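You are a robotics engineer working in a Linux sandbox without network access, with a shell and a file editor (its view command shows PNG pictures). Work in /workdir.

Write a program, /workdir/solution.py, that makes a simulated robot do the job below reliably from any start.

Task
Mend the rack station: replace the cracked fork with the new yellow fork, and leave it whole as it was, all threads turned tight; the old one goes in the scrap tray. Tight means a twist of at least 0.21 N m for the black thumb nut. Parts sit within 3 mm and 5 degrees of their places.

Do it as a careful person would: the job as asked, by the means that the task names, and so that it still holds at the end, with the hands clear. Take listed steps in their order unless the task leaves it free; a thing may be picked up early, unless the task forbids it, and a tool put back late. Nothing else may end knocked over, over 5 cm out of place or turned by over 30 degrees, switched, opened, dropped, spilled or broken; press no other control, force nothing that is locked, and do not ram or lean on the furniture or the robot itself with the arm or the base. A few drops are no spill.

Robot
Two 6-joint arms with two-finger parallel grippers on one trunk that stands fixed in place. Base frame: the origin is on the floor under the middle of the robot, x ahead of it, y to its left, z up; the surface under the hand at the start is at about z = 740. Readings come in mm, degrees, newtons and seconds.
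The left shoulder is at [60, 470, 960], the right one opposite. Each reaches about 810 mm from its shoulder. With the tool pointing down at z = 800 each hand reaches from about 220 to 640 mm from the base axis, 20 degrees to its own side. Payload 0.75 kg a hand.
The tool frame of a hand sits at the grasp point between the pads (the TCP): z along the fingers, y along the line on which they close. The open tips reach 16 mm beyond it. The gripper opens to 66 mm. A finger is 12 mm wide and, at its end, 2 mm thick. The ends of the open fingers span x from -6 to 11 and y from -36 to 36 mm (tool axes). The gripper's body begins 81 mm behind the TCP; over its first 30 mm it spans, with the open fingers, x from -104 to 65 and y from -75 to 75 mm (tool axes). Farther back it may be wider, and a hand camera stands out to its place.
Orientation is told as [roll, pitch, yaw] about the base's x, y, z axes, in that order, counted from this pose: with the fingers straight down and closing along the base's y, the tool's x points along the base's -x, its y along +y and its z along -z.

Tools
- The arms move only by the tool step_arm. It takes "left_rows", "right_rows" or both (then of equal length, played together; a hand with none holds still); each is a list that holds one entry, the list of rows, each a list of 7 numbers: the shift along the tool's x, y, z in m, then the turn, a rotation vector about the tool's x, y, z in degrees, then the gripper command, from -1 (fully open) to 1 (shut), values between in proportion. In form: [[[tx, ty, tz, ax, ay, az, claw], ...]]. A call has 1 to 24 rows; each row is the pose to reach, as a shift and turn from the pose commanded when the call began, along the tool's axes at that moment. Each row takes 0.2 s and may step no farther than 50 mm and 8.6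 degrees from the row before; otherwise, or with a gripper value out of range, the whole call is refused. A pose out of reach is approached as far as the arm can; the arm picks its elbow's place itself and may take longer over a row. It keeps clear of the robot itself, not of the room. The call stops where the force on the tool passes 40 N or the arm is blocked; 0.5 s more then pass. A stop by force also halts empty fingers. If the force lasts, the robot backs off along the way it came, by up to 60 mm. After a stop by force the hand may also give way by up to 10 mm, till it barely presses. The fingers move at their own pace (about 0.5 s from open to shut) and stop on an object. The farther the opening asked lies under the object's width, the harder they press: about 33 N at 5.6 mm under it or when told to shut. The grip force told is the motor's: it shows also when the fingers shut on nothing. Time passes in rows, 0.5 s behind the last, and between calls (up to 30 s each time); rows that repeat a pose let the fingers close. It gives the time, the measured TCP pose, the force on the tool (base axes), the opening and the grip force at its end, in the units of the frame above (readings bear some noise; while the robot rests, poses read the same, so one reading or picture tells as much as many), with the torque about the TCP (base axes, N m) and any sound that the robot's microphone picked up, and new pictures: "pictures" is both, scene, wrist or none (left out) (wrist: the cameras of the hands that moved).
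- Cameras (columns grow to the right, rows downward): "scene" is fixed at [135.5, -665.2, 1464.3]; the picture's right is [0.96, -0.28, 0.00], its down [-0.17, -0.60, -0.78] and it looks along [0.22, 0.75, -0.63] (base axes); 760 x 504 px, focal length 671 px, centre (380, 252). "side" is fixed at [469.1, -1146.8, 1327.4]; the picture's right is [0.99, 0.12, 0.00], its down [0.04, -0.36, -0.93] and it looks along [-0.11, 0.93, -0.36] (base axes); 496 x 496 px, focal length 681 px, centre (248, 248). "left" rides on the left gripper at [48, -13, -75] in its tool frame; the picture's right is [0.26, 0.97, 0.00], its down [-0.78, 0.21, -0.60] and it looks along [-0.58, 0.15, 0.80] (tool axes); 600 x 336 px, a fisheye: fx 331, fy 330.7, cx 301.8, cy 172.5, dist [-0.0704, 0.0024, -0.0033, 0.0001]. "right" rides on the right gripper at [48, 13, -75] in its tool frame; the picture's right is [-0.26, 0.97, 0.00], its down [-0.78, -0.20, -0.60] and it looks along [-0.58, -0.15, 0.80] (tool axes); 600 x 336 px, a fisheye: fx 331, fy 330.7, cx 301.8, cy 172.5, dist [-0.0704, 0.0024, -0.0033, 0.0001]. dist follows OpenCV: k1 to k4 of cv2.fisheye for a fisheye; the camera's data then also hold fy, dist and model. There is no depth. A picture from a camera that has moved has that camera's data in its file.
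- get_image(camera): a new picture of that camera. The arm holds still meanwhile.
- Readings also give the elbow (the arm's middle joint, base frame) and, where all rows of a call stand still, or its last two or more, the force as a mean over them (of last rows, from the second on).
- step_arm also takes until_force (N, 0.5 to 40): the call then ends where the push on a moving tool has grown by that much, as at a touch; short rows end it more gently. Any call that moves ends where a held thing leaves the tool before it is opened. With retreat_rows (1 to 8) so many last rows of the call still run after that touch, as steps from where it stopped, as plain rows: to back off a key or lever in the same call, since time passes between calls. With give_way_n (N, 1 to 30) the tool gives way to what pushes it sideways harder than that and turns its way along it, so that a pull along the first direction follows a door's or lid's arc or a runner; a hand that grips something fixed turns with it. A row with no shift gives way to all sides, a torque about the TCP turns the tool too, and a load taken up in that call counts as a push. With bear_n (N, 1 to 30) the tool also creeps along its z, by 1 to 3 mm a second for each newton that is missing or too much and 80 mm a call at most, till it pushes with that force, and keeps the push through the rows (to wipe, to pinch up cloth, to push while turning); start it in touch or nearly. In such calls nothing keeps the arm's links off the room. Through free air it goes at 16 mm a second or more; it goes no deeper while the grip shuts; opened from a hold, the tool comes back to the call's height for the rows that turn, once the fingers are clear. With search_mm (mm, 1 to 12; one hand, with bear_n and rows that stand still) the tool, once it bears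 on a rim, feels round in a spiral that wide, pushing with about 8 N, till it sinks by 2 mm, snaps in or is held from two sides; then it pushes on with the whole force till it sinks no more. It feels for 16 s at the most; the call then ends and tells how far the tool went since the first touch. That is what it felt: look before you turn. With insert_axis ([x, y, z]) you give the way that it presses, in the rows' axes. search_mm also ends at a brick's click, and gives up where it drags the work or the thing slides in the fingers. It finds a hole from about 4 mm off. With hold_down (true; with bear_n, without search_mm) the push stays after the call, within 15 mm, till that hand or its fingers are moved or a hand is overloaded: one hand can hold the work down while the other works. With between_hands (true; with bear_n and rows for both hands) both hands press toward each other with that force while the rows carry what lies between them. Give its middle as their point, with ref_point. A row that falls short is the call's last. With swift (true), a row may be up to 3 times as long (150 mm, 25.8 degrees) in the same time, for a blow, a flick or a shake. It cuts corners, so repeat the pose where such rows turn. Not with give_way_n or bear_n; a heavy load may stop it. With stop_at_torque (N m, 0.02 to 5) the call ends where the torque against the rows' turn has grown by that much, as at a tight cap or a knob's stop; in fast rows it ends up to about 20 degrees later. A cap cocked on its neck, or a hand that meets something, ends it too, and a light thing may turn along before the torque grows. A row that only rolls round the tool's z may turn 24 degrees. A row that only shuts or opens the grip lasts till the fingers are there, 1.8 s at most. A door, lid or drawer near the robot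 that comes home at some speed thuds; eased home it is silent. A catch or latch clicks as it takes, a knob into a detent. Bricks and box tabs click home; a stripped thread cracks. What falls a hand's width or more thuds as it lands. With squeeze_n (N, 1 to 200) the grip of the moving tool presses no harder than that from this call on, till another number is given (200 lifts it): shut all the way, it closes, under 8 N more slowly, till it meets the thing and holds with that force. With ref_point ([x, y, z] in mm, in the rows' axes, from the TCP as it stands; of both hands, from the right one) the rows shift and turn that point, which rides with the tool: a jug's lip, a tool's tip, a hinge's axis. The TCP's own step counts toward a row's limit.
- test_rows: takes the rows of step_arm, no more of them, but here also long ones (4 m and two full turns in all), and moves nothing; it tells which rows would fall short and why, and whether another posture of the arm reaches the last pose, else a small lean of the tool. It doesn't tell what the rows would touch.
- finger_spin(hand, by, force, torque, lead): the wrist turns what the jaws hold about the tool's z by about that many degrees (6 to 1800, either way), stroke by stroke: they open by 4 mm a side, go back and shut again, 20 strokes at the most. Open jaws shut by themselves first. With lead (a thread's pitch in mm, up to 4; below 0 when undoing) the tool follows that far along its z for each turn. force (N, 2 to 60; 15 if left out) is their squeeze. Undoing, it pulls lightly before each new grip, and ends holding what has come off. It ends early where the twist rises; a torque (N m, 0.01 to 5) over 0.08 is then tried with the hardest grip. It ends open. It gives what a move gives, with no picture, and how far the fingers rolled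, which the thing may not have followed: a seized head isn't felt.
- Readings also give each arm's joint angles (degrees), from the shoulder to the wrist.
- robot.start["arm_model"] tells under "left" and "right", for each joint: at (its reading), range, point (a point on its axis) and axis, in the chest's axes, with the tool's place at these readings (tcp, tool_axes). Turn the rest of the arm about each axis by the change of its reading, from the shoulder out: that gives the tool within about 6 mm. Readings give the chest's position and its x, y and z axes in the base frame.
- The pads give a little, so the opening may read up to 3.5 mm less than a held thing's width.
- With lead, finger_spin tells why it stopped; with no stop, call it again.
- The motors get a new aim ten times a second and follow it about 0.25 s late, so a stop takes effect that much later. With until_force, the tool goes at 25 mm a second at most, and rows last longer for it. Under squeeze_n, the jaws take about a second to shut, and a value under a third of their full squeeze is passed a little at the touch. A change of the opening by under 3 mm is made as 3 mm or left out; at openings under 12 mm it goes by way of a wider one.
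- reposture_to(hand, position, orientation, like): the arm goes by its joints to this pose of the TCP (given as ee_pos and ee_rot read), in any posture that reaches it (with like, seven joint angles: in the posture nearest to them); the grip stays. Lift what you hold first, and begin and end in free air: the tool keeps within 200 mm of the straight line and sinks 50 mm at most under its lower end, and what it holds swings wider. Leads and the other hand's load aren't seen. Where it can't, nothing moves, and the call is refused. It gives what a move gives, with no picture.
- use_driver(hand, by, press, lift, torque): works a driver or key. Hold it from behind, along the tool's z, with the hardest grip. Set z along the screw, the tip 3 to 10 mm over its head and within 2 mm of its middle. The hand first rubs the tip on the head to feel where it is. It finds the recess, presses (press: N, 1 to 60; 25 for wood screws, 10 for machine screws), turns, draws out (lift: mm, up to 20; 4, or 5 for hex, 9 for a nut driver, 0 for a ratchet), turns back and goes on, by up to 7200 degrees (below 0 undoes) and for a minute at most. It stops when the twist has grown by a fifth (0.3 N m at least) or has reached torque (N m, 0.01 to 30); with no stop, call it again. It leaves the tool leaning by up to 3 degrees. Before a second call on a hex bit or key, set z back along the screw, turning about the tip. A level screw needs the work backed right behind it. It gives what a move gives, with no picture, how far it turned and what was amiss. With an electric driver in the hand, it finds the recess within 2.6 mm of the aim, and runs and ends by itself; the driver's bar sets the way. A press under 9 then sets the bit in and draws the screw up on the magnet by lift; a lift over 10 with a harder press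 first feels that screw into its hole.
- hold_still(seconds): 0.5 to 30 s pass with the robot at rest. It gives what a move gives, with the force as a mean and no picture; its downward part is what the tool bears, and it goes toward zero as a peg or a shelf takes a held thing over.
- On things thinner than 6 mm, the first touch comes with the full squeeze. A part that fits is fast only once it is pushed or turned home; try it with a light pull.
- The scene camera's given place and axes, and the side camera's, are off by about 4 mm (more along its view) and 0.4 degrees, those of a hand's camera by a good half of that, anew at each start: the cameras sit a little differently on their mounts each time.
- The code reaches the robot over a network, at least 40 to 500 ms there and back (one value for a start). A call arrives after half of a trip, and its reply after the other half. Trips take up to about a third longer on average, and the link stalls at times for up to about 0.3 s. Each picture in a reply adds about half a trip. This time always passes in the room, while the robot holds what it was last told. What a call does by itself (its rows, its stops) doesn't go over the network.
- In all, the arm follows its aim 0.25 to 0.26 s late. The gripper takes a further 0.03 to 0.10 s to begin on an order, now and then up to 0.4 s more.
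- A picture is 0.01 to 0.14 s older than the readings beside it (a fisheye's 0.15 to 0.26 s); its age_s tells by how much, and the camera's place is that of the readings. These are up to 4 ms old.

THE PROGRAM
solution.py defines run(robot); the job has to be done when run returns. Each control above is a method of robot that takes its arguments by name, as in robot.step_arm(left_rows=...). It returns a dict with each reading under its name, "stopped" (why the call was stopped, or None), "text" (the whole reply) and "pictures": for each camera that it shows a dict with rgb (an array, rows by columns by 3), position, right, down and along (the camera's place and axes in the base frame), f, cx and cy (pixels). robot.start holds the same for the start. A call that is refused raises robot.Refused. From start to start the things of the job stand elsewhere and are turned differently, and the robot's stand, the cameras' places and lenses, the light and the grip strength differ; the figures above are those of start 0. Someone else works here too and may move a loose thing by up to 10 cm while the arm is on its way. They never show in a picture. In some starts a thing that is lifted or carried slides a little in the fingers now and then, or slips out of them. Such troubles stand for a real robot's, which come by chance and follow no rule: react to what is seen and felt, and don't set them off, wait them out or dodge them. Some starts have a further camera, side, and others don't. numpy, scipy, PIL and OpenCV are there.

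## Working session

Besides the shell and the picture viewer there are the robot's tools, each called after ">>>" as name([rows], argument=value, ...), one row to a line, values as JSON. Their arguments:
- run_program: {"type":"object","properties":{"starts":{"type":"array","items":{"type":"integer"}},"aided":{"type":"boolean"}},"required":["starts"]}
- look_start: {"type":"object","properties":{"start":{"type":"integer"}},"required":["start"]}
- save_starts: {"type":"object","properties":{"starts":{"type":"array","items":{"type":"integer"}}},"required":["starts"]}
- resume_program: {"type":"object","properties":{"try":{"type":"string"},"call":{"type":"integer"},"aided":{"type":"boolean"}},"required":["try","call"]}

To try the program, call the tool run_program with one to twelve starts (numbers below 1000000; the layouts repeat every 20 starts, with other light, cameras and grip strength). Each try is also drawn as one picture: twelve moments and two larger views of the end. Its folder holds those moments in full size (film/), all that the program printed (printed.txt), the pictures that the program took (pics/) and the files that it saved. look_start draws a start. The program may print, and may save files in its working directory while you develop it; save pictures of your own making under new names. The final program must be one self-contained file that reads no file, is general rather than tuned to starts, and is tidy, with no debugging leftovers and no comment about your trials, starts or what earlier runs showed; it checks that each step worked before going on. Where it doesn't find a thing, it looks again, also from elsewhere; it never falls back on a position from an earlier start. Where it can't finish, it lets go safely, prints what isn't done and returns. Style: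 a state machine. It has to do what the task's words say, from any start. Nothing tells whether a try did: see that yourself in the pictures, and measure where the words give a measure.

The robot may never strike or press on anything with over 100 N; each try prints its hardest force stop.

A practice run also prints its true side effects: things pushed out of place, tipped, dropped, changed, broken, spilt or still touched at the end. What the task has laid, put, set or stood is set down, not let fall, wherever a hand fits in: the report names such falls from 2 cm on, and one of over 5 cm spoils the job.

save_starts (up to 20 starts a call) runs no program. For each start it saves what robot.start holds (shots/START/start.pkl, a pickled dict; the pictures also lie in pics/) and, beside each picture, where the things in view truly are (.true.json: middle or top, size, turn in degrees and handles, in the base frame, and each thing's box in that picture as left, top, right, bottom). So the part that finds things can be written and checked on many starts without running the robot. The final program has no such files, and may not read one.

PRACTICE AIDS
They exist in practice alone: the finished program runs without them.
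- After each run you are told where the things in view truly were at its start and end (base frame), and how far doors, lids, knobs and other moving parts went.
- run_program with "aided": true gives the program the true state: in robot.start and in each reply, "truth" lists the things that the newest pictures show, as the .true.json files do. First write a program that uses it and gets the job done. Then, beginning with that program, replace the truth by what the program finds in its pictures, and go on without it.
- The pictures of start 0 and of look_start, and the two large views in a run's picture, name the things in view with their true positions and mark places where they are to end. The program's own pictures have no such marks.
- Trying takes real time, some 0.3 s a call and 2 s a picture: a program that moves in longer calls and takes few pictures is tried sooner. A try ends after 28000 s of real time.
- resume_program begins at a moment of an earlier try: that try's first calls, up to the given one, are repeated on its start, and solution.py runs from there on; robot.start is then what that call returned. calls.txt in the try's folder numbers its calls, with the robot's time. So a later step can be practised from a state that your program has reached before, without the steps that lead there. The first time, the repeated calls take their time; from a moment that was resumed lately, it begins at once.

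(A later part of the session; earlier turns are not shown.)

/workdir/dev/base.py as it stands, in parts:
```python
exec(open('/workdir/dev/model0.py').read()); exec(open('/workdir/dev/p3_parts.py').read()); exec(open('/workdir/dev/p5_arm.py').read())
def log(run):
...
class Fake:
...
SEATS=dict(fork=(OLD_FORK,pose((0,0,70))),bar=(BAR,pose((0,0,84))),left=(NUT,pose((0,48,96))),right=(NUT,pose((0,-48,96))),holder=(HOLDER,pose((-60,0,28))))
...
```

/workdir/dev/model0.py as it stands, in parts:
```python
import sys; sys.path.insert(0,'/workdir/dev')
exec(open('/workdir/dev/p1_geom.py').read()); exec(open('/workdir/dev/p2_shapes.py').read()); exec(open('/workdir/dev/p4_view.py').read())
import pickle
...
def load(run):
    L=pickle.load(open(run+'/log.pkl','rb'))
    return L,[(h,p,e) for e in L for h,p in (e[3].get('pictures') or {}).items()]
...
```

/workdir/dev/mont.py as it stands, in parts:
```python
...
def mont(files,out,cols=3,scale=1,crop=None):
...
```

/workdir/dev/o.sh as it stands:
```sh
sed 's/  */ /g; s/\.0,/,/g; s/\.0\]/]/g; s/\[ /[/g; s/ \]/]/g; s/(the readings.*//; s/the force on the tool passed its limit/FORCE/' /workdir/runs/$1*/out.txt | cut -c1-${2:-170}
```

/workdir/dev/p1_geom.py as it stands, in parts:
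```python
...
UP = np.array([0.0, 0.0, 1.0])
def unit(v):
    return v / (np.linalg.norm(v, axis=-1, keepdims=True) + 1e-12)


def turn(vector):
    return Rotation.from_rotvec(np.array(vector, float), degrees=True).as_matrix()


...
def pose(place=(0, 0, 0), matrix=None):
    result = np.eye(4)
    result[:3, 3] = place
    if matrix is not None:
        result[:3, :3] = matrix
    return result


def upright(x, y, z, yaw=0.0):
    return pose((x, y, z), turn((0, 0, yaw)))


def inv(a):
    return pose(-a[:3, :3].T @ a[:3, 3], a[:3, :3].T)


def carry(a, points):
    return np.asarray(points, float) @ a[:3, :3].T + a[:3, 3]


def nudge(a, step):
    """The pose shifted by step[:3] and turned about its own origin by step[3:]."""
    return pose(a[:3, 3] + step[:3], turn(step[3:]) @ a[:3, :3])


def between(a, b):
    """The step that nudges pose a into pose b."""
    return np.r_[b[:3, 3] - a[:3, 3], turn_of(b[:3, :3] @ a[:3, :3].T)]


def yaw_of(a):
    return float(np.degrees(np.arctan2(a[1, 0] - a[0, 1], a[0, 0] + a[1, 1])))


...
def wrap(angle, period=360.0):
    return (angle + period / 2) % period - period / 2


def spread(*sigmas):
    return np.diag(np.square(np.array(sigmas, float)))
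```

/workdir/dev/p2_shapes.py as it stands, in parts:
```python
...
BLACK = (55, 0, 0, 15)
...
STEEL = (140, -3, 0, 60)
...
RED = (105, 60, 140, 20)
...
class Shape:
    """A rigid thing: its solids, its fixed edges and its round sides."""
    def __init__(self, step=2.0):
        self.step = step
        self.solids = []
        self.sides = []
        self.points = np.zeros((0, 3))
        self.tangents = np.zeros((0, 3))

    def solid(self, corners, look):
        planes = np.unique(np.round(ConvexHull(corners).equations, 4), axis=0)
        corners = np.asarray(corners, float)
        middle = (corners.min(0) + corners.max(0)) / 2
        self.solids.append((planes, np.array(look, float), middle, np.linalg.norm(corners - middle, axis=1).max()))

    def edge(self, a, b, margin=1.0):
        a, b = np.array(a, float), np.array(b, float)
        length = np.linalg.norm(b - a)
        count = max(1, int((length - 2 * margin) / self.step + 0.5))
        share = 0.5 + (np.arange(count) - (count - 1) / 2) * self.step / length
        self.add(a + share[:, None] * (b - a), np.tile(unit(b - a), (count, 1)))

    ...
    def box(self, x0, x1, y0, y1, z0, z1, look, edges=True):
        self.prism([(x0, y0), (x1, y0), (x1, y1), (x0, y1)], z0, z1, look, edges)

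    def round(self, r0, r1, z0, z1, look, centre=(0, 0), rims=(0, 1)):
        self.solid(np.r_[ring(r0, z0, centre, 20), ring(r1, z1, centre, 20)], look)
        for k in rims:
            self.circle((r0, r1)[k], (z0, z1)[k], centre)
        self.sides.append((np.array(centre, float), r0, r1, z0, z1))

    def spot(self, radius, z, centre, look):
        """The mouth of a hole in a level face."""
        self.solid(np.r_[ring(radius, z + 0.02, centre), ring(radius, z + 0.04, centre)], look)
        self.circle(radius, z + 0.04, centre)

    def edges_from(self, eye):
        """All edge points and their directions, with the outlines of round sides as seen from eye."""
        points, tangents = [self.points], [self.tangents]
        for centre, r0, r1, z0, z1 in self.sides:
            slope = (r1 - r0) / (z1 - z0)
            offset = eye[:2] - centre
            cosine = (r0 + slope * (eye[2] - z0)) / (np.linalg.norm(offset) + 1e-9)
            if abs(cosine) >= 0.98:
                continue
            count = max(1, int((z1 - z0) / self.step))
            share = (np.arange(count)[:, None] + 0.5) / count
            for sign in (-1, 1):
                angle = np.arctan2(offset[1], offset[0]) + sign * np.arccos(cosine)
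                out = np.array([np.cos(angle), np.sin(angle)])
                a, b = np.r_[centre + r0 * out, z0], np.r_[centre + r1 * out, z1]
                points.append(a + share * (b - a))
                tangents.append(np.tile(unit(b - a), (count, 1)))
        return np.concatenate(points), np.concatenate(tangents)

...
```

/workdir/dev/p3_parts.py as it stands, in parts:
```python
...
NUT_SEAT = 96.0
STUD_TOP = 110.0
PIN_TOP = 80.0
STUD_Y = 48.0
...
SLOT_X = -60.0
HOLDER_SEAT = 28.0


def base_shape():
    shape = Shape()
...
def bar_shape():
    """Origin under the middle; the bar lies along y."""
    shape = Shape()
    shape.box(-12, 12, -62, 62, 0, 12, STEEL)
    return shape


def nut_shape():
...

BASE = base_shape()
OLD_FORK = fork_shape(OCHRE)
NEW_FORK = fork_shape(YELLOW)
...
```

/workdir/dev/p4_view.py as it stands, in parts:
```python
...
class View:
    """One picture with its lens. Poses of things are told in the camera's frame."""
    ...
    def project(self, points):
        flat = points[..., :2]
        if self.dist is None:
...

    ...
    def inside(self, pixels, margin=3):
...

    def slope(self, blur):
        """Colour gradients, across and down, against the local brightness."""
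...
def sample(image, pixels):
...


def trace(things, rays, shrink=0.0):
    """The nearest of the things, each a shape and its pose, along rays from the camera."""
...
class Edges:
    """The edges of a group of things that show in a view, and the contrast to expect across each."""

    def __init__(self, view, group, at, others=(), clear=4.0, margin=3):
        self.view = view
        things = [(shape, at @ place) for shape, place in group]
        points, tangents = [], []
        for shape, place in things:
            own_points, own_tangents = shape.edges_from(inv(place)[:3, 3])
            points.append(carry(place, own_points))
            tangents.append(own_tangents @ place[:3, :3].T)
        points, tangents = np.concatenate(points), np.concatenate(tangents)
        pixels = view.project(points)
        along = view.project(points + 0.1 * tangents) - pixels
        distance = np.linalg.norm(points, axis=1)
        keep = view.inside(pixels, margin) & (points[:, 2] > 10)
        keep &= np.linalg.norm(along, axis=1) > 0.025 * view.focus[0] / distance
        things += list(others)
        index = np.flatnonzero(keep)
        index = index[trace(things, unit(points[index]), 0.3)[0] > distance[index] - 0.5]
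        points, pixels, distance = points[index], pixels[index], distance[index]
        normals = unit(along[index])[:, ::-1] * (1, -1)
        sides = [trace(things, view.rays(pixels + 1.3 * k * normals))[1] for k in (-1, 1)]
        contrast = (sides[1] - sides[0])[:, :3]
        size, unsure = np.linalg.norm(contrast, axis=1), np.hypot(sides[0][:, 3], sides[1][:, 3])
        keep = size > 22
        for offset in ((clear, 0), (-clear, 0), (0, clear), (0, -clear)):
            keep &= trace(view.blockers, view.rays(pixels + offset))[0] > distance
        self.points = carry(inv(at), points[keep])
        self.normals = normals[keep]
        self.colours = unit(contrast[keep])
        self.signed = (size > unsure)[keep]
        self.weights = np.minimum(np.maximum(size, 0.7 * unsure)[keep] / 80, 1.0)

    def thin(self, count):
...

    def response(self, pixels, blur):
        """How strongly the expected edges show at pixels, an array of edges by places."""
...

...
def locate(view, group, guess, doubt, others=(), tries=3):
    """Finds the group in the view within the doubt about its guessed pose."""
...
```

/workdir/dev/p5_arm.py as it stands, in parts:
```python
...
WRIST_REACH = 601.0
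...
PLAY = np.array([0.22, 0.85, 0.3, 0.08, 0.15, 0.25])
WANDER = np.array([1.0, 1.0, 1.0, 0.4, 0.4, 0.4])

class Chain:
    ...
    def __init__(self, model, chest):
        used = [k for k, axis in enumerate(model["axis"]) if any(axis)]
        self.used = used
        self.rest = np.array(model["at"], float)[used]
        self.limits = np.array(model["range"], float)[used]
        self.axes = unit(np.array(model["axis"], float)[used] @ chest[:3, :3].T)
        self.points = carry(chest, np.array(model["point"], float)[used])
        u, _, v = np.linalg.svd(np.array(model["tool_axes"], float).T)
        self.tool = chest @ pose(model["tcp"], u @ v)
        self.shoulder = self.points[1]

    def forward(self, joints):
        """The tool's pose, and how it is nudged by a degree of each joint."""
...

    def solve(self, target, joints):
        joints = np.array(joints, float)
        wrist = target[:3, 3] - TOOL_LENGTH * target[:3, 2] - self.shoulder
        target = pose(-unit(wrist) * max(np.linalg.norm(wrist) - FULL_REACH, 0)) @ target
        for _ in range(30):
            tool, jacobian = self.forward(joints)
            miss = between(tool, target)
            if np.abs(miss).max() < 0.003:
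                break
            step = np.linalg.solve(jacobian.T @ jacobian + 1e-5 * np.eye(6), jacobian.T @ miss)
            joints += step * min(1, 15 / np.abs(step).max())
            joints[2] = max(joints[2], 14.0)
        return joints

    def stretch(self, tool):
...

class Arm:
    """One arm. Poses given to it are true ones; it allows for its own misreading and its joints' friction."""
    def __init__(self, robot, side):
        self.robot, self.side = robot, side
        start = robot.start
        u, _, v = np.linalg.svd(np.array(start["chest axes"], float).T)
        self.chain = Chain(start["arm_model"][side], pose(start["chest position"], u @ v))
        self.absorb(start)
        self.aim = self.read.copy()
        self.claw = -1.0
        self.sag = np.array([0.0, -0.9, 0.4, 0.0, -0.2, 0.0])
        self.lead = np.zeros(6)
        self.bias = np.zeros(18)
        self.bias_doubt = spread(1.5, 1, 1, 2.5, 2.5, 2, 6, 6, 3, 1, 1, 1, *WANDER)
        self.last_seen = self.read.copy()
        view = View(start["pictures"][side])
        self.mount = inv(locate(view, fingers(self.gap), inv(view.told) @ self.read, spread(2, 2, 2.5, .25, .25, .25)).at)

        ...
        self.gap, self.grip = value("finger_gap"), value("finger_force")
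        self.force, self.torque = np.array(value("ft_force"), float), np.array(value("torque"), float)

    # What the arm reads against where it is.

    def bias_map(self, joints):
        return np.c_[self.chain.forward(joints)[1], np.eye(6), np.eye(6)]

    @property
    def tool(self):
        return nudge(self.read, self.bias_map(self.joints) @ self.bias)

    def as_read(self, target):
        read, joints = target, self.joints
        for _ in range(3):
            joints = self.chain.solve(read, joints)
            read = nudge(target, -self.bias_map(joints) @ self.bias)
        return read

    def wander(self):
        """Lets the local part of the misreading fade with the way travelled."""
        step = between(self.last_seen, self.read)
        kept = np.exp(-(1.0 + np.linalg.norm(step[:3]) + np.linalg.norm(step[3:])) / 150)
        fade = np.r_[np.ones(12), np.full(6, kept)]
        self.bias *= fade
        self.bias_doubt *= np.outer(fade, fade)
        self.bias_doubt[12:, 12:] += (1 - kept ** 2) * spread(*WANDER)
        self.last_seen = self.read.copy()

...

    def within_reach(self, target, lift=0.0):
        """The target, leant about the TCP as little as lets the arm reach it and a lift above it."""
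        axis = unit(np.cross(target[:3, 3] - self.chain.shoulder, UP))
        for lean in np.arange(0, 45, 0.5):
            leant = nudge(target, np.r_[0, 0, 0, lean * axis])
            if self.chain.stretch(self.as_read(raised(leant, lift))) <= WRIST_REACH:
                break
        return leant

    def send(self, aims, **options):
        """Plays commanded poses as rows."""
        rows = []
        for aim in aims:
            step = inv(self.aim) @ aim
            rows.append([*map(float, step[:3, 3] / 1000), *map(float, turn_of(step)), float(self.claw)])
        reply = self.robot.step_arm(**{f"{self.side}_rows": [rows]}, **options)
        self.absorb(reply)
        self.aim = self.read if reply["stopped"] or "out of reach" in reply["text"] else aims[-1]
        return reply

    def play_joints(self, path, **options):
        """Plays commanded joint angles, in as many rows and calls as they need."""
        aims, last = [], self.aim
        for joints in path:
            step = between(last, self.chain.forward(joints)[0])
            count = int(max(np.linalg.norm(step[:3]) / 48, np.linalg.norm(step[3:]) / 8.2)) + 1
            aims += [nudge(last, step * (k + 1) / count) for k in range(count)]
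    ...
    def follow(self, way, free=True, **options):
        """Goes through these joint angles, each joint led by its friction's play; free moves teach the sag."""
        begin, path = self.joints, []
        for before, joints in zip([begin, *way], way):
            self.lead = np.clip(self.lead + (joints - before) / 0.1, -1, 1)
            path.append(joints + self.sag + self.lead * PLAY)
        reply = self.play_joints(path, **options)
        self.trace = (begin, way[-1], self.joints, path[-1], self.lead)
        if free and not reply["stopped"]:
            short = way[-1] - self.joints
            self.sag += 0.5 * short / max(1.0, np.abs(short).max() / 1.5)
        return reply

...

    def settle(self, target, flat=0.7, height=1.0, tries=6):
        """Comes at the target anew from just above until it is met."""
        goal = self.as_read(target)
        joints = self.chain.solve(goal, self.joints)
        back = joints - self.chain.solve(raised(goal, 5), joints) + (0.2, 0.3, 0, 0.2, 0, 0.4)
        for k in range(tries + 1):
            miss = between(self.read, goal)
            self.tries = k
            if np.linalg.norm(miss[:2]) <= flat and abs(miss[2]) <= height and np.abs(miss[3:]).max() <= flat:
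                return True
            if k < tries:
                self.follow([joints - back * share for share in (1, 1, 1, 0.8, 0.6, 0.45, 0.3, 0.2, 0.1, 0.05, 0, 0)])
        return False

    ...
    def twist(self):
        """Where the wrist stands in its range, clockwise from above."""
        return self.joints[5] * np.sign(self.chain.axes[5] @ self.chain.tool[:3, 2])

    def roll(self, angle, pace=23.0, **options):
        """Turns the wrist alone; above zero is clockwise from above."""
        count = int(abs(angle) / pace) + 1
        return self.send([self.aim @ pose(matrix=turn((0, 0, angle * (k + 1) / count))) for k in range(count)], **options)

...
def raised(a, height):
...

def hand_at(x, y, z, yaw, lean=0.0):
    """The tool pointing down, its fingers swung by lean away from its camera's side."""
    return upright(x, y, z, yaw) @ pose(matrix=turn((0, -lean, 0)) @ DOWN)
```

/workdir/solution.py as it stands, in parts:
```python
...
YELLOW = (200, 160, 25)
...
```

View /workdir/v/m.png

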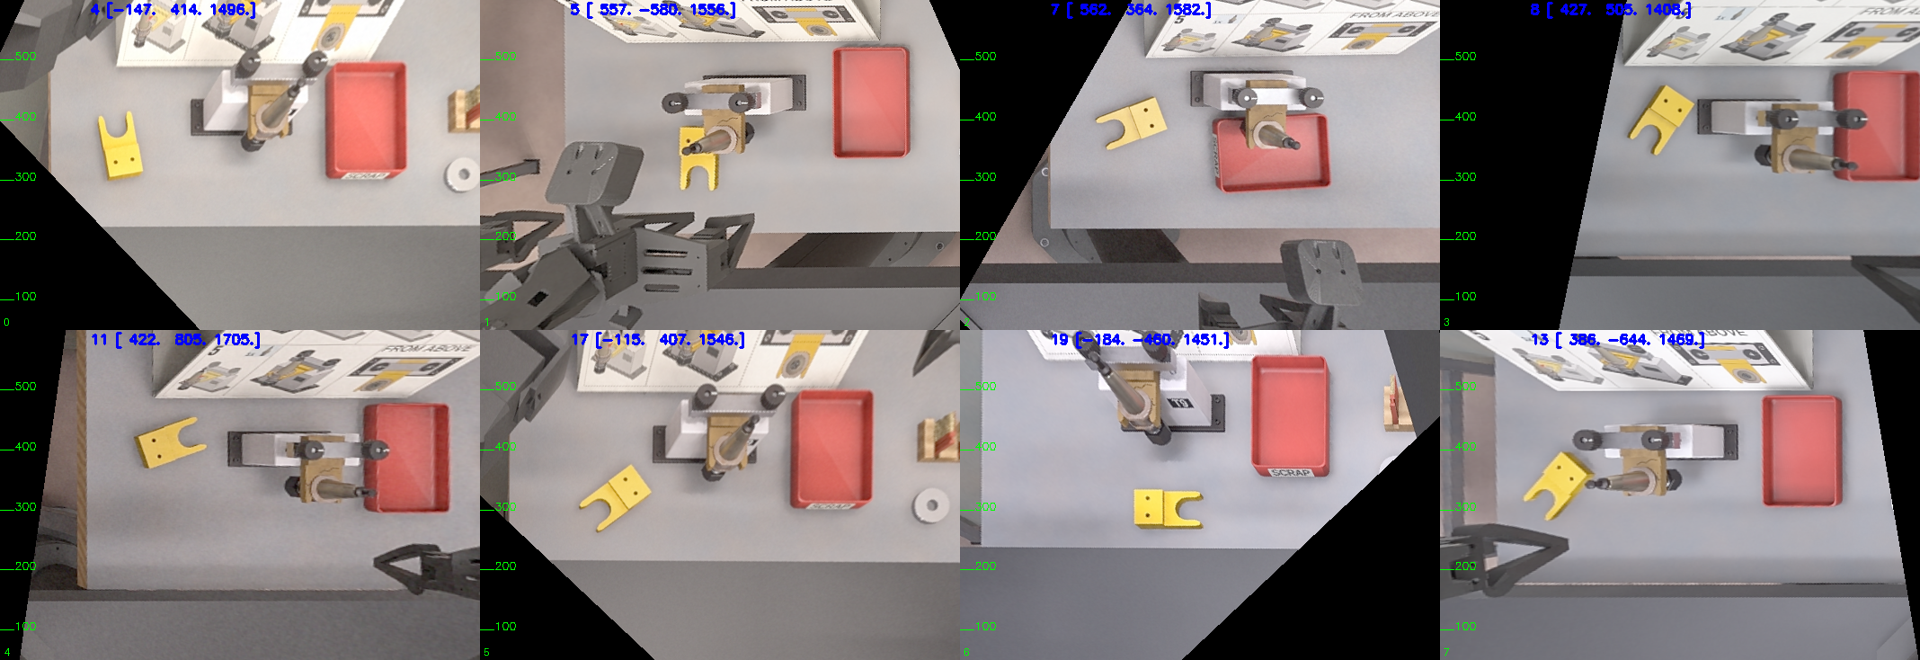

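```bash
cd /workdir
sh dev/o.sh 014 150 | tail -42; tail -3 runs/014_start0/calls.txt; diff <(tail -75 runs/014_start0/solution.py | head -52) dev/x1.py | tail -5
```

```text
233 see 0.00 n0 [0. 0. 0. 0. 0. 0.]
233 loose 0.55 n79 [0.27 0.16 0. -0. 0. -0.61]
234 go [-124.3 109.4 156.1] yaw 120.5 tilt 18.3 F [2.6 -4.6 -0.2] Tz -0.03 gap 66.0 a-r [0. 0. 0.] 
235 see 0.00 n0 [0. 0. 0. 0. 0. 0.]
235 loose 0.57 n78 [0.13 -0.33 0. -0. -0. 0.14]
236 go [-125. 111.2 152.] yaw 120.5 tilt 18.3 F [2.3 -4.1 0.] Tz 0.01 gap 66.0 a-r [0. 0. 0.] 
237 see 0.00 n0 [0. 0. 0. 0. 0. 0.]
237 loose 0.52 n79 [-0.01 0.36 0. 0. 0. 0.19]
238 go [-123.9 112.3 151.5] yaw 121.0 tilt 18.3 F [2.2 -3.3 0.] Tz -0.02 gap 66.0 a-r [0. 0. 0.] 
244 at fork [-120.5 123.2 114.2] yaw 123.3 tilt 18.1 F [0.4 -1.3 0.7] Tz 0.00 gap 66.0 a-r [0. 0. 0.] 
245 see 0.00 n0 [0. 0. 0. 0. 0. 0.]
245 loose 0.62 n92 [-0.09 -0.88 0. -0. 0. -0.15]
246 shut [-121.2 124.1 112.2] yaw 123.4 tilt 18.3 F [0. 0.3 0.8] Tz -0.04 gap 0.0 a-r [0.6 -0.8 1.5] 
247 go [-121. 123.8 111.3] yaw 123.4 tilt 18.2 F [-0.7 -0.7 1.5] Tz -0.01 gap 0.0 a-r [0. 0. 0.] 
248 see 0.00 n0 [0. 0. 0. 0. 0. 0.]
248 held 0.59 n91 [-0.68 0.22 -0.89 -0.37 0.14 -0.07] [0.42 0.3 1.19 1.25 1.77 0.68]
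249 go [-120.4 123.7 88.8] yaw 123.5 tilt 18.9 F [0.2 0.9 1.7] Tz 0.02 gap 0.0 a-r [0. 0. 0.] 
250 see 0.00 n0 [0. 0. 0. 0. 0. 0.]
250 held 0.20 n91 [-0.18 -0.43 -0.07 -0.15 0.11 0.16] [1.4 0.49 1.49 1.42 2.91 1.04]
 [([335, 98, 747], [740, 754], 46, 0)]
251 go [-119.1 126. 53.5] yaw 123.4 tilt 20.0 F [-1.8 2.6 0.7] Tz 0.00 gap 0.0 a-r [0. 0. 0.] 
252 see 0.00 n0 [0. 0. 0. 0. 0. 0.]
252 held 0.20 n91 [0.07 0.03 0.02 0.1 -0.18 0.28] [1.41 0.48 1.49 1.42 2.91 1.02]
 [([335, 98, 747], [740, 754], 46, 0)]
253 go [-121.4 124.8 32.] yaw 122.4 tilt 20.4 F [1.3 -1.9 0.4] Tz -0.05 gap 0.0 a-r [0. 0. 0.] stopped in row 3 (left hand): FORCE at 40 N 
254 see 0.00 n0 [0. 0. 0. 0. 0. 0.]
254 held 0.00 n91 [-0. 0. 0. 0. -0. 0.] [1.5 1. 1.5 1.5 3. 1.5]
 [([336, 98, 747], [740, 754], 45, 0)]
262 see 0.29 n293 [0. 0. 0. 0. 0. 0.]
262 held 0.00 n86 [-0. 0. 0. 0. 0. 0.] [1.5 1. 1.5 1.5 3. 1.5]
rel [0.07 -4.93 -10.58 -0.34 0.56 1.69]
 rel 10 [0.88 -4.12 -5.19 -0.95 -0.24 1.01] [-0.8 1.3 -1.5]
 rel 7 [1.41 -6.03 -0.17 -1.38 -0.48 1.48] [-1.3 2.7 -1.2]
 rel 4 [-0.23 -4.59 -9.14 -0.92 -0.05 1.21] [0.4 -0.4 -0.7]
 rel 1 [-1.56 -1.31 -15.81 -0.29 0.25 1.3] [-0.6 0.4 -2.]
 rel -2 [0.82 -5.47 -7.53 -1.14 -0.21 1.04] [0.4 -0.5 -0.9]
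268 see 0.27 n285 [0. 0. 0. 0. 0. 0.]
268 held 0.00 n86 [0.03 0.02 -0. 0.01 -0.03 -0.01] [1.43 0.98 1.5 1.5 2.97 1.49]
 [([336, 98, 747], [740, 754], 45, 0)]
270 go [-14.1 -17.8 210.] yaw -9.5 tilt 21.3 F [1.7 -0.8 -1.5] Tz -0.05 gap 66.0 a-r [-3.1 -3.6 19.] 
271 see 0.37 n159 [0. 0. 0. 0. 0. 0.]
 [([336, 98, 747], [740, 754], 45, 0)]
269 573.5 s step_arm
270 575.6 s step_arm
271 575.9 s get_image
<         f=locate(v,[(shape,pose())],inv(a.mount)@h,R@spread(*sig)@R.T,oth); new=a.mount@f.at
<         say(len(REC.log)-1,'held %.2f n%d'%(f.score,f.count),between(h,new),np.sqrt(np.diag(R.T@f.doubt@R)))
<         return new if f.score>.4 else h
52d40
< import pickle as _pk, traceback as _tb, sys as _sys
```

```bash
cd /workdir; mkdir -p dev/old; cp dev/p*.py dev/old/; python3 - <<'E'
import re
def sub(f,a,b):
    s=open(f).read(); assert s.count(a)==1,(f,a,s.count(a)); open(f,'w').write(s.replace(a,b))
f='dev/p2_shapes.py'
sub(f,"        self.solids = []\n","        self.solids = []\n        self.hulls = []\n")
sub(f,"        middle = (corners.min(0)","        self.hulls.append(corners)\n        middle = (corners.min(0)")
sub(f,"    def edges_from(self, eye):",'''    @property
    def middle(self):
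        return (self.points.min(0) + self.points.max(0)) / 2

    def edges_from(self, eye):''')
f='dev/p3_parts.py'
sub(f,"STUD_TOP = 110.0","STUD_TOP = 110.5")
sub(f,"    shape.box(-12, 12, -62, 62, 0, 12, STEEL)\n","    shape.box(-12, 12, -62, 62, 0, 12, STEEL)\n    for side in (-1, 1):\n        shape.spot(4.8, 12, (0, side * STUD_Y), BLACK)\n")
sub(f,"BASE = base_shape()",'''def tray_shape():
    """Origin under the middle; the long sides lie along x."""
    shape = Shape(4.0)
    shape.box(-88, 88, -58, 58, 0, TRAY_FLOOR, RED, edges=False)
    for side in (-1, 1):
        shape.box(-90, 90, side * 57, side * 60, 0, 25, RED, edges=False)
        shape.box(side * 87, side * 90, -60, 60, 0, 25, RED, edges=False)
        for z in (0, 25):
            shape.edge((-90, side * 60, z), (90, side * 60, z), 8)
            shape.edge((side * 90, -60, z), (side * 90, 60, z), 8)
    return shape


BASE = base_shape()
TRAY = tray_shape()''')
sub(f,"HOLDER_SEAT = 28.0\n","HOLDER_SEAT = 28.0\nTRAY_FLOOR = 4.0\nTABLE_Z = 740.0\n")
f='dev/p4_view.py'
s=open(f).read()
s=s.replace("def __init__(self, view, group, at, others=(), clear=4.0, margin=3):","def __init__(self, view, group, at, others=(), whole=False):")
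s=s.replace("keep = view.inside(pixels, margin) & (points[:, 2] > 10)","keep = (view.inside(pixels) | whole) & (points[:, 2] > 10)")
s=s.replace("for offset in ((clear, 0), (-clear, 0), (0, clear), (0, -clear)):","for offset in () if whole else ((4, 0), (-4, 0), (0, 4), (0, -4)):")
s+='''

def scan(view, camera, group, spots, yaws, others=(), tint=None, count=5):
    """Tries the group upright at all the spots and yaws. Gives the likeliest poses, the best first."""
    back = inv(camera)
    middle = carry(group[0][1], group[0][0].middle)
    centres = carry(back, spots + middle[2] * UP)
    pixels, distance = view.project(centres), np.linalg.norm(centres, axis=1)
    keep = view.inside(pixels) & (trace([(shape, back @ at) for shape, at in others], unit(centres))[0] > distance)
    if tint is not None:
        chroma = np.array(tint[1:3]) / np.linalg.norm(tint[1:3])
        tinted = view.planes[..., 1:] @ chroma / (view.planes[..., 0] + 30) > 0.2
        keep &= sample(cv2.dilate(tinted.astype(np.uint8), np.ones((7, 7))), pixels[None])[0] > 0
    spots, distance = spots[keep], distance[keep]
    tiles = np.unique(np.floor(spots[:, :2] / 120), axis=0, return_inverse=True)[1].ravel()
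    found = []
    for tile in np.unique(tiles):
        members = spots[tiles == tile]
        centre = members.mean(0)
        blur = float(np.clip(round(3.0 * view.focus[0] / distance[tiles == tile].mean()), 2, 5))
        for yaw in yaws:
            at = upright(*centre, yaw) @ pose(-middle * (1, 1, 0))
            edges = Edges(view, group, back @ at, whole=True)
            if len(edges.points) < 8:
                continue
            edges.thin(70)
            pixels = view.project(carry(back, carry(at, edges.points)[:, None] + (members - centre)))
            strength = edges.response(pixels, blur) * view.inside(pixels)
            merit = edges.weights @ (strength / (np.abs(strength) + 30)) / edges.weights.sum()
            found += [(merit[k], pose(members[k] - centre) @ at) for k in np.argsort(-merit)[:12]]
    chosen = []
    for _, at in sorted(found, key=lambda entry: -entry[0]):
        if len(chosen) < count and all(np.linalg.norm(between(at, other) * (1, 1, 1, 0, 0, 0.6)) > 12 for other in chosen):
            chosen.append(at)
    return chosen


def grid(x0, x1, y0, y1, step):
    """Spots on the table."""
    x, y = np.meshgrid(np.arange(x0, x1, step), np.arange(y0, y1, step), indexing="ij")
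    return np.stack([x, y, np.full(x.shape, TABLE_Z)], -1).reshape(-1, 3)
'''
open(f,'w').write(s)
f='dev/p5_arm.py'
sub(f,"for _ in range(30):","for _ in range(40):")
sub(f,"spread(1.5, 1, 1, 2.5, 2.5, 2, 6, 6, 3, 1, 1, 1, *WANDER)","spread(1.5, 1, 1, 2.5, 2.5, 2, 10, 10, 3, 1, 1, 1.5, *WANDER)")
s=open(f).read()
a=s.index("    def within_reach"); b=s.index("    def send")
s=s[:a]+'''    def within_reach(self, target, lift=0.0):
        """The target, leant about the fingertips as little as lets the arm reach it and a lift above it."""
        high = raised(target, lift)
        spare = WRIST_REACH + self.chain.stretch(high) - self.chain.stretch(self.as_read(high))
        axis = unit(np.cross(target[:3, 3] - self.chain.shoulder, UP))
        for lean in np.arange(0, 45, 0.5):
            leant = nudge(target @ TIPS, np.r_[0, 0, 0, lean * axis]) @ inv(TIPS)
            if self.chain.stretch(raised(leant, lift)) <= spare:
                break
        return leant

    def joints_at(self, read):
        joints = self.chain.solve(read, self.chain.seed(read))
        joints[5] = wrap(joints[5])
        return joints

    def reaches(self, target, lift):
        """Whether the target and a lift above it lie within the arm's length and its joints' ranges."""
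        if self.chain.stretch(raised(target, lift)) > WRIST_REACH + 12:
            return False
        read = self.as_read(raised(target, lift))
        joints = self.joints_at(read)
        low, high = self.chain.limits.T + JOINT_MARGIN * np.array([[1], [-1]])
        return self.chain.stretch(read) <= WRIST_REACH + 1 and bool(np.all((joints > low) & (joints < high)))

'''+s[b:]
a=s.index("    def as_read"); b=s.index("    def wander")
s=s[:a]+'''    def as_read(self, target):
        read, joints = target, self.chain.seed(target)
        for _ in range(3):
            joints = self.chain.solve(read, joints)
            read = nudge(target, -self.bias_map(joints) @ self.bias)
        return read

'''+s[b:]
a=s.index("    def go("); b=s.index("    def settle")
s=s[:a]+'''    def course(self, begin, end, pace):
        """Read poses on the straight way, with the wrist turning the way that its range allows."""
        twist = self.chain.clockwise * (self.joints_at(end)[5] - self.joints_at(begin)[5])
        step = between(begin, end @ rolled(-twist))
        count = int(max(np.linalg.norm(step[:3]) / pace, np.linalg.norm(step[3:] + twist * end[:3, 2]) / 7)) + 1
        shares = [*np.arange(1, count) / count, 1 - 0.4 / count, 1 - 0.1 / count, 1, 1]
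        return [nudge(begin, step * share) @ rolled(twist * share) for share in shares]

    def go(self, target, pace=30.0, free=True, **options):
        joints, way = self.joints, []
        for read in self.course(self.read, self.as_read(self.within_reach(target)), pace):
            joints = self.chain.solve(read, joints)
            way.append(joints)
        return self.follow(way, free, **options)

'''+s[b:]
s=s.replace("return self.joints[5] * np.sign(self.chain.axes[5] @ self.chain.tool[:3, 2])","return self.chain.clockwise * self.joints[5]")
s=s.replace("self.aim @ pose(matrix=turn((0, 0, angle * (k + 1) / count)))","self.aim @ rolled(angle * (k + 1) / count)")
s=s.replace("        self.shoulder = self.points[1]\n","        self.shoulder = self.points[1]\n        self.clockwise = np.sign(self.axes[5] @ self.tool[:3, 2])\n")
s=s.replace("    def solve(self, target, joints):",'''    def seed(self, target):
        """Joint angles in the usual posture, with the shoulder and the wrist turned toward the target."""
        joints = self.rest.copy()
        before, after = self.tool[:2, 3] - self.shoulder[:2], target[:2, 3] - self.shoulder[:2]
        joints[0] += np.sign(self.axes[0][2]) * wrap(np.degrees(np.arctan2(*after[::-1]) - np.arctan2(*before[::-1])))
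        joints[5] += self.clockwise * yaw_of(inv(self.forward(joints)[0]) @ target)
        return joints

    def solve(self, target, joints):''')
s=s.replace("WANDER = ","JOINT_MARGIN = 9.0\nTIPS = pose((0, 0, 13))\nWANDER = ")
s=s.replace("            self.tries = k\n","").replace("        self.trace = (begin, way[-1], self.joints, path[-1], self.lead)\n","")
s=s.replace("def hand_at(","def rolled(angle):\n    return pose(matrix=turn((0, 0, angle)))\n\n\ndef hand_at(")
open(f,'w').write(s)
E
cat > dev/t.py <<'E'
exec(open('/workdir/dev/base.py').read())
import time
st=pickle.load(open('shots/0/start.pkl','rb'))
for side,g in (('left',1),('right',-1)):
    a=Arm(Fake(st),side)
    for T in (hand_at(230,330*g,1050,-56*g),hand_at(230,330*g,1000,-56*g),hand_at(220,280*g,1000,-50*g,-10),hand_at(440,0,829,180,-18),hand_at(440,0,829,0,20),hand_at(260,100*g,760,100,20),hand_at(260,100*g,960,-100,-20),hand_at(400,300*g,760,0,-20)):
        t=time.time(); r=a.reaches(T,30); j=a.joints_at(T); print(side,r,j,between(a.chain.forward(j)[0],T).round(1).max(),'%.3f'%(time.time()-t))
E
python3 dev/t.py
```

```text
left True [ 39.43 -26.28 117.36  -0.01  88.97 -16.64] 0.0 0.006
left True [ 39.43 -25.24 126.2   -0.01  79.09 -16.64] 0.0 0.005
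left True [ 49.87 -12.85 116.16  -0.02  86.74  -0.19] 0.0 0.004
left True [  55.89   53.43   50.47  -16.22   66.61 -118.94] -0.0 0.004
left True [ 56.43  52.59  52.54 -18.33  64.69  62.77] -0.0 0.004
left False [ 64.13  43.97  84.56  -5.67  70.81 166.84] -0.0 0.004
left True [ 66.71  25.25  75.95 -10.9   95.65 -32.83] 0.0 0.003
left True [22.59 37.84 97.33  8.44 63.7  17.52] -0.0 0.004
right True [ 39.5  -26.33 117.38  -0.02  89.   -16.53] -0.0 0.005
right True [ 39.5  -25.29 126.22  -0.02  79.11 -16.52] -0.0 0.004
right True [ 49.92 -12.88 116.17  -0.01  86.75  -0.1 ] -0.0 0.004
right True [  55.88   53.38   50.54  -16.24   66.58 -118.9 ] 0.0 0.005
right True [ 56.43  52.58  52.54 -18.34  64.71  62.81] 0.0 0.005
right True [ 55.02  29.   116.03  35.26  24.68 -75.95] -0.0 0.005
right True [ 58.11   3.29 107.9    9.52  50.5  153.2 ] -0.0 0.004
right True [22.59 37.8  97.39  8.46 63.67 17.55] 0.0 0.004
```

```bash
cd /workdir; cat > dev/p6_room.py <<'E'
# --------------------------------------------------------------------------
# The room that is left on the table
# --------------------------------------------------------------------------

CELL = 2.0
CELLS = grid(0, 900, -700, 700, CELL).reshape(450, 700, 3)
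STAND_FRONT, STAND_TOP = 180.0, 840.0
CLUTTER_HEIGHT = 45.0
LEAFLET_SLOPE = 1.4


def cells(points):
    index = np.round((points[..., :2] - CELLS[0, 0, :2]) / CELL).astype(int)
    return np.clip(index, 0, np.array(CELLS.shape[:2]) - 1)


def widened(image, margin):
    size = 2 * int(round(margin / CELL)) + 1
    return cv2.dilate(image, cv2.getStructuringElement(cv2.MORPH_ELLIPSE, (size, size)))


def tops(things):
    """The height of the things over each cell, zero where there are none."""
    heights = np.zeros(CELLS.shape[:2], np.float32)
    for corners in sorted((carry(at, hull) for shape, at in things for hull in shape.hulls), key=lambda c: c[:, 2].max()):
        cv2.fillConvexPoly(heights, cv2.convexHull(cells(corners)[:, ::-1].astype(np.int32)), float(corners[:, 2].max()))
    return heights


def bare_in(view, camera, things):
    """The cells that show as the plain top on which the things stand."""
    local = carry(inv(camera), CELLS)
    pixels = view.project(local)
    rough = np.linalg.norm(np.dstack(view.slope(1.5)), axis=2)
    plain = view.inside(pixels) & (local[..., 2] > 0) & (sample(rough, pixels) < 24)
    taken = tops(things)
    seeds = plain & (widened(taken, 45) > 0) & (widened(taken, 15) == 0)
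    seeds[seeds] = np.isinf(trace([(shape, inv(camera) @ at) for shape, at in things] + view.blockers, unit(local[seeds]))[0])
    if seeds.sum() < 200:
        return np.zeros_like(plain)
    colours = sample(cv2.GaussianBlur(view.planes, (0, 0), 1.5), pixels)
    usual = np.median(colours[seeds], axis=0)
    plain &= np.all(np.abs(colours - usual) < usual[0] * np.array([0.3, 0.12, 0.12]), axis=2)
    labels = cv2.connectedComponents(cv2.erode(plain.astype(np.uint8), np.ones((3, 3))), connectivity=4)[1]
    votes = np.bincount(labels[seeds], minlength=labels.max() + 1)
    votes[0] = 0
    return widened((votes[labels] > 0.04 * seeds.sum()).astype(np.uint8), 4) > 0


def ground_heights(bare, station):
    """Heights to keep above: the table where it is bare, clutter elsewhere, the leaflet behind the station."""
    bare = cv2.morphologyEx(bare.astype(np.uint8), cv2.MORPH_CLOSE, np.ones((9, 9)))
    inward = CELL * cv2.distanceTransform(1 - bare, cv2.DIST_L2, 5)
    behind = carry(inv(station), CELLS)[..., 0] > 40
    heights = TABLE_Z + (1 - bare) * np.where(behind, np.minimum(20 + LEAFLET_SLOPE * inward, 270), CLUTTER_HEIGHT)
    heights[CELLS[..., 0] < STAND_FRONT] = STAND_TOP
    return heights.astype(np.float32)


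def sheet(x0, x1, y0, y1, z, step):
    x, y = np.meshgrid(*(np.linspace(a, b, int((b - a) / step) + 2) for a, b in ((x0, x1), (y0, y1))))
    return np.c_[x.ravel(), y.ravel(), np.full(x.size, z)]


HAND_BODY = np.r_[sheet(-104, 65, -75, 75, -81, 14), sheet(25, 85, -45, 45, -58, 14), sheet(-115, 95, -85, 85, -111, 30)]
FINGER = np.concatenate([sheet(np.interp(-z, (-16, 16, 67), (-3, -12, -31)), np.interp(-z, (-16, 16, 67), (10, 15, 26)),
                               0, np.interp(-z, (-16, 16, 67), (2, 15, 33)), z, 7)
                         for z in (16, 8, 0, -8, -16, -26, -36, -50, -67)])


def finger_points(gap):
    points = FINGER + (0, gap / 2, 0)
    return np.r_[points, points * (1, -1, 1)]


class Relief:
    """The heights of everything on the table, to test hands and their loads against."""

    def __init__(self, ground, things):
        self.heights = {0: np.maximum(ground, tops(things))}

    def room(self, points, margin):
        """How far the points stay above everything within the margin around them."""
        if margin not in self.heights:
            self.heights[margin] = widened(self.heights[0], margin)
        index = cells(points)
        return float(np.min(points[:, 2] - self.heights[margin][index[:, 0], index[:, 1]]))

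    def admits(self, tool, gap, extra=0):
        """Whether a hand fits in at this pose, with some extra margin for its body."""
        return (self.room(carry(tool, HAND_BODY), 10 + extra) > 8 + extra / 2
                and self.room(carry(tool, finger_points(gap)), 4) > 0)


E
cat >> dev/base.py <<'E'
exec(open('/workdir/dev/p6_room.py').read())
def truths(things):
    d={t['name']:t for t in things}; r={}
    c=d['clamp bar']['centre']; r['S']=upright(c[0],c[1],740)
    t=d['yellow fork']; r['F']=upright(*t['centre'][:2],740,t['yaw']+90)@pose((30,0,0))
    t=d['scrap tray']; r['T']=upright(*t['centre'][:2],740,t['yaw']+90)
    return r
E
cat > dev/t.py <<'E'
exec(open('/workdir/dev/base.py').read())
import time,json,glob
ims=[]
G=[(BASE,pose())]+list(SEATS.values())
for n in range(20):
    st=pickle.load(open(f'shots/{n}/start.pkl','rb')); tr=truths(json.load(open(sorted(glob.glob(f'shots/{n}/pics/*scene.true.json'))[0]))['things'])
    v=View(st['pictures']['scene']); cam=v.told; out=[]; found={}
    for name,group,spots,yaws,tint,oth in (('S',G,grid(300,620,-260,260,5),(-20,-10,0,10,20),None,0),('F',[(NEW_FORK,pose())],grid(180,620,-450,450,4),range(0,360,10),YELLOW,1),('T',[(TRAY,pose())],grid(180,620,-450,450,5),range(0,180,6),RED,1)):
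        t=time.time(); others=[(s,found['S']@p) for s,p in G] if oth else []
        c=scan(v,cam,group,spots,yaws,others,tint); R=np.kron(np.eye(2),inv(cam)[:3,:3])
        fits=[locate(v,group,inv(cam)@a,R@spread(4,4,3,.5,.5,5)@R.T,[(s,inv(cam)@p) for s,p in others],tries=1) for a in c]
        fits.sort(key=lambda f:-f.score)
        if not fits: out.append(name+' none'); continue
        at=cam@fits[0].at; found[name]=at; e=between(tr[name],at)
        rest=[f.score for f in fits if np.linalg.norm(between(f.at,fits[0].at))>6]
        out.append('%s %.2f/%.2f n%d e%.0f y%.0f %.1fs'%(name,fits[0].score,max(rest+[0]),fits[0].count,np.linalg.norm(e[:2]),wrap(e[5],180 if name=='T' else 360),time.time()-t))
    print(n,' | '.join(out))
    things=[(s,found['S']@p) for s,p in G]+[(NEW_FORK,tr['F']),(TRAY,tr['T'])]
    b=bare_in(v,cam,things); im=sample(v.rgb,v.project(carry(inv(cam),CELLS))); im[b,1]+=50; ims.append(np.clip(im,0,255).astype(np.uint8)[350:60:-1,600:80:-1].copy())
mont(ims,'v/m.png',5,.72)
E
python3 dev/t.py
```

```text
0 S 0.75/0.73 n1150 e3 y0 2.2s | F 0.87/0.86 n262 e5 y-0 2.3s | T 0.59/0.58 n201 e4 y0 1.7s
1 S 0.76/0.17 n1328 e6 y0 2.0s | F 0.91/0.45 n291 e6 y0 3.2s | T 0.85/0.85 n144 e9 y0 2.0s
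2 S 0.74/0.73 n1157 e5 y-0 2.1s | F 0.78/0.77 n279 e3 y0 2.6s | T 0.63/0.62 n201 e3 y-0 1.7s
3 S 0.74/0.73 n1342 e7 y0 2.2s | F 0.85/0.45 n286 e7 y-1 3.0s | T 0.82/0.82 n173 e8 y0 2.0s
4 S 0.72/0.26 n1138 e6 y0 2.3s | F 0.78/0.37 n280 e6 y0 2.6s | T 0.58/0.57 n201 e9 y1 1.6s
5 S 0.82/0.17 n1302 e10 y0 2.1s | F 0.87/0.87 n216 e10 y-0 4.0s | T 0.80/0.79 n201 e8 y0 2.5s
6 S 0.77/0.76 n1248 e7 y0 2.1s | F 0.93/0.92 n287 e6 y0 3.2s | T 0.66/0.65 n201 e6 y0 2.0s
7 S 0.75/0.27 n1290 e11 y0 2.1s | F 0.88/0.49 n265 e10 y-0 2.4s | T 0.66/0.52 n168 e10 y0 1.9s
8 S 0.75/0.24 n1416 e8 y0 1.9s | F 0.79/0.77 n262 e6 y-0 2.0s | T 0.84/0.84 n144 e7 y-0 1.2s
9 S 0.81/0.80 n1345 e6 y0 2.1s | F 0.83/0.82 n209 e15 y-0 2.7s | T 0.82/0.80 n201 e8 y1 2.2s
10 S 0.75/0.13 n1135 e5 y0 2.4s | F 0.85/0.84 n288 e5 y1 3.1s | T 0.50/0.47 n72 e600 y0 1.9s
11 S 0.76/0.75 n1429 e7 y0 2.2s | F 0.89/0.88 n286 e9 y0 3.1s | T 0.87/0.86 n154 e6 y0 1.9s
12 S 0.77/0.26 n1286 e3 y0 2.2s | F 0.85/0.42 n261 e4 y0 2.6s | T 0.81/0.79 n193 e7 y1 1.6s
13 S 0.80/0.22 n1384 e7 y0 2.1s | F 0.88/0.47 n272 e8 y-0 1.7s | T 0.76/0.76 n175 e9 y0 1.1s
14 S 0.66/0.64 n1167 e11 y0 2.0s | F 0.48/0.47 n283 e16 y-1 3.3s | T 0.62/0.62 n194 e11 y-0 2.3s
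15 S 0.79/0.16 n1246 e2 y-0 2.2s | F 0.89/0.35 n234 e2 y1 3.7s | T 0.71/0.69 n201 e5 y-0 2.1s
16 S 0.73/0.27 n1293 e9 y-0 2.3s | F 0.86/0.52 n283 e7 y-0 2.6s | T 0.80/0.80 n161 e9 y-0 1.7s
17 S 0.75/0.29 n1142 e11 y-0 2.2s | F 0.90/0.53 n295 e10 y-1 3.2s | T 0.67/0.67 n201 e19 y-0 1.7s
18 S 0.74/0.21 n1163 e11 y-0 2.3s | F 0.58/0.55 n267 e14 y-1 3.8s | T 0.66/0.64 n201 e12 y1 2.7s
19 S 0.77/0.18 n1130 e8 y-0 2.6s | F 0.92/0.91 n290 e10 y-0 2.4s | T 0.67/0.67 n201 e7 y-1 1.6s
```

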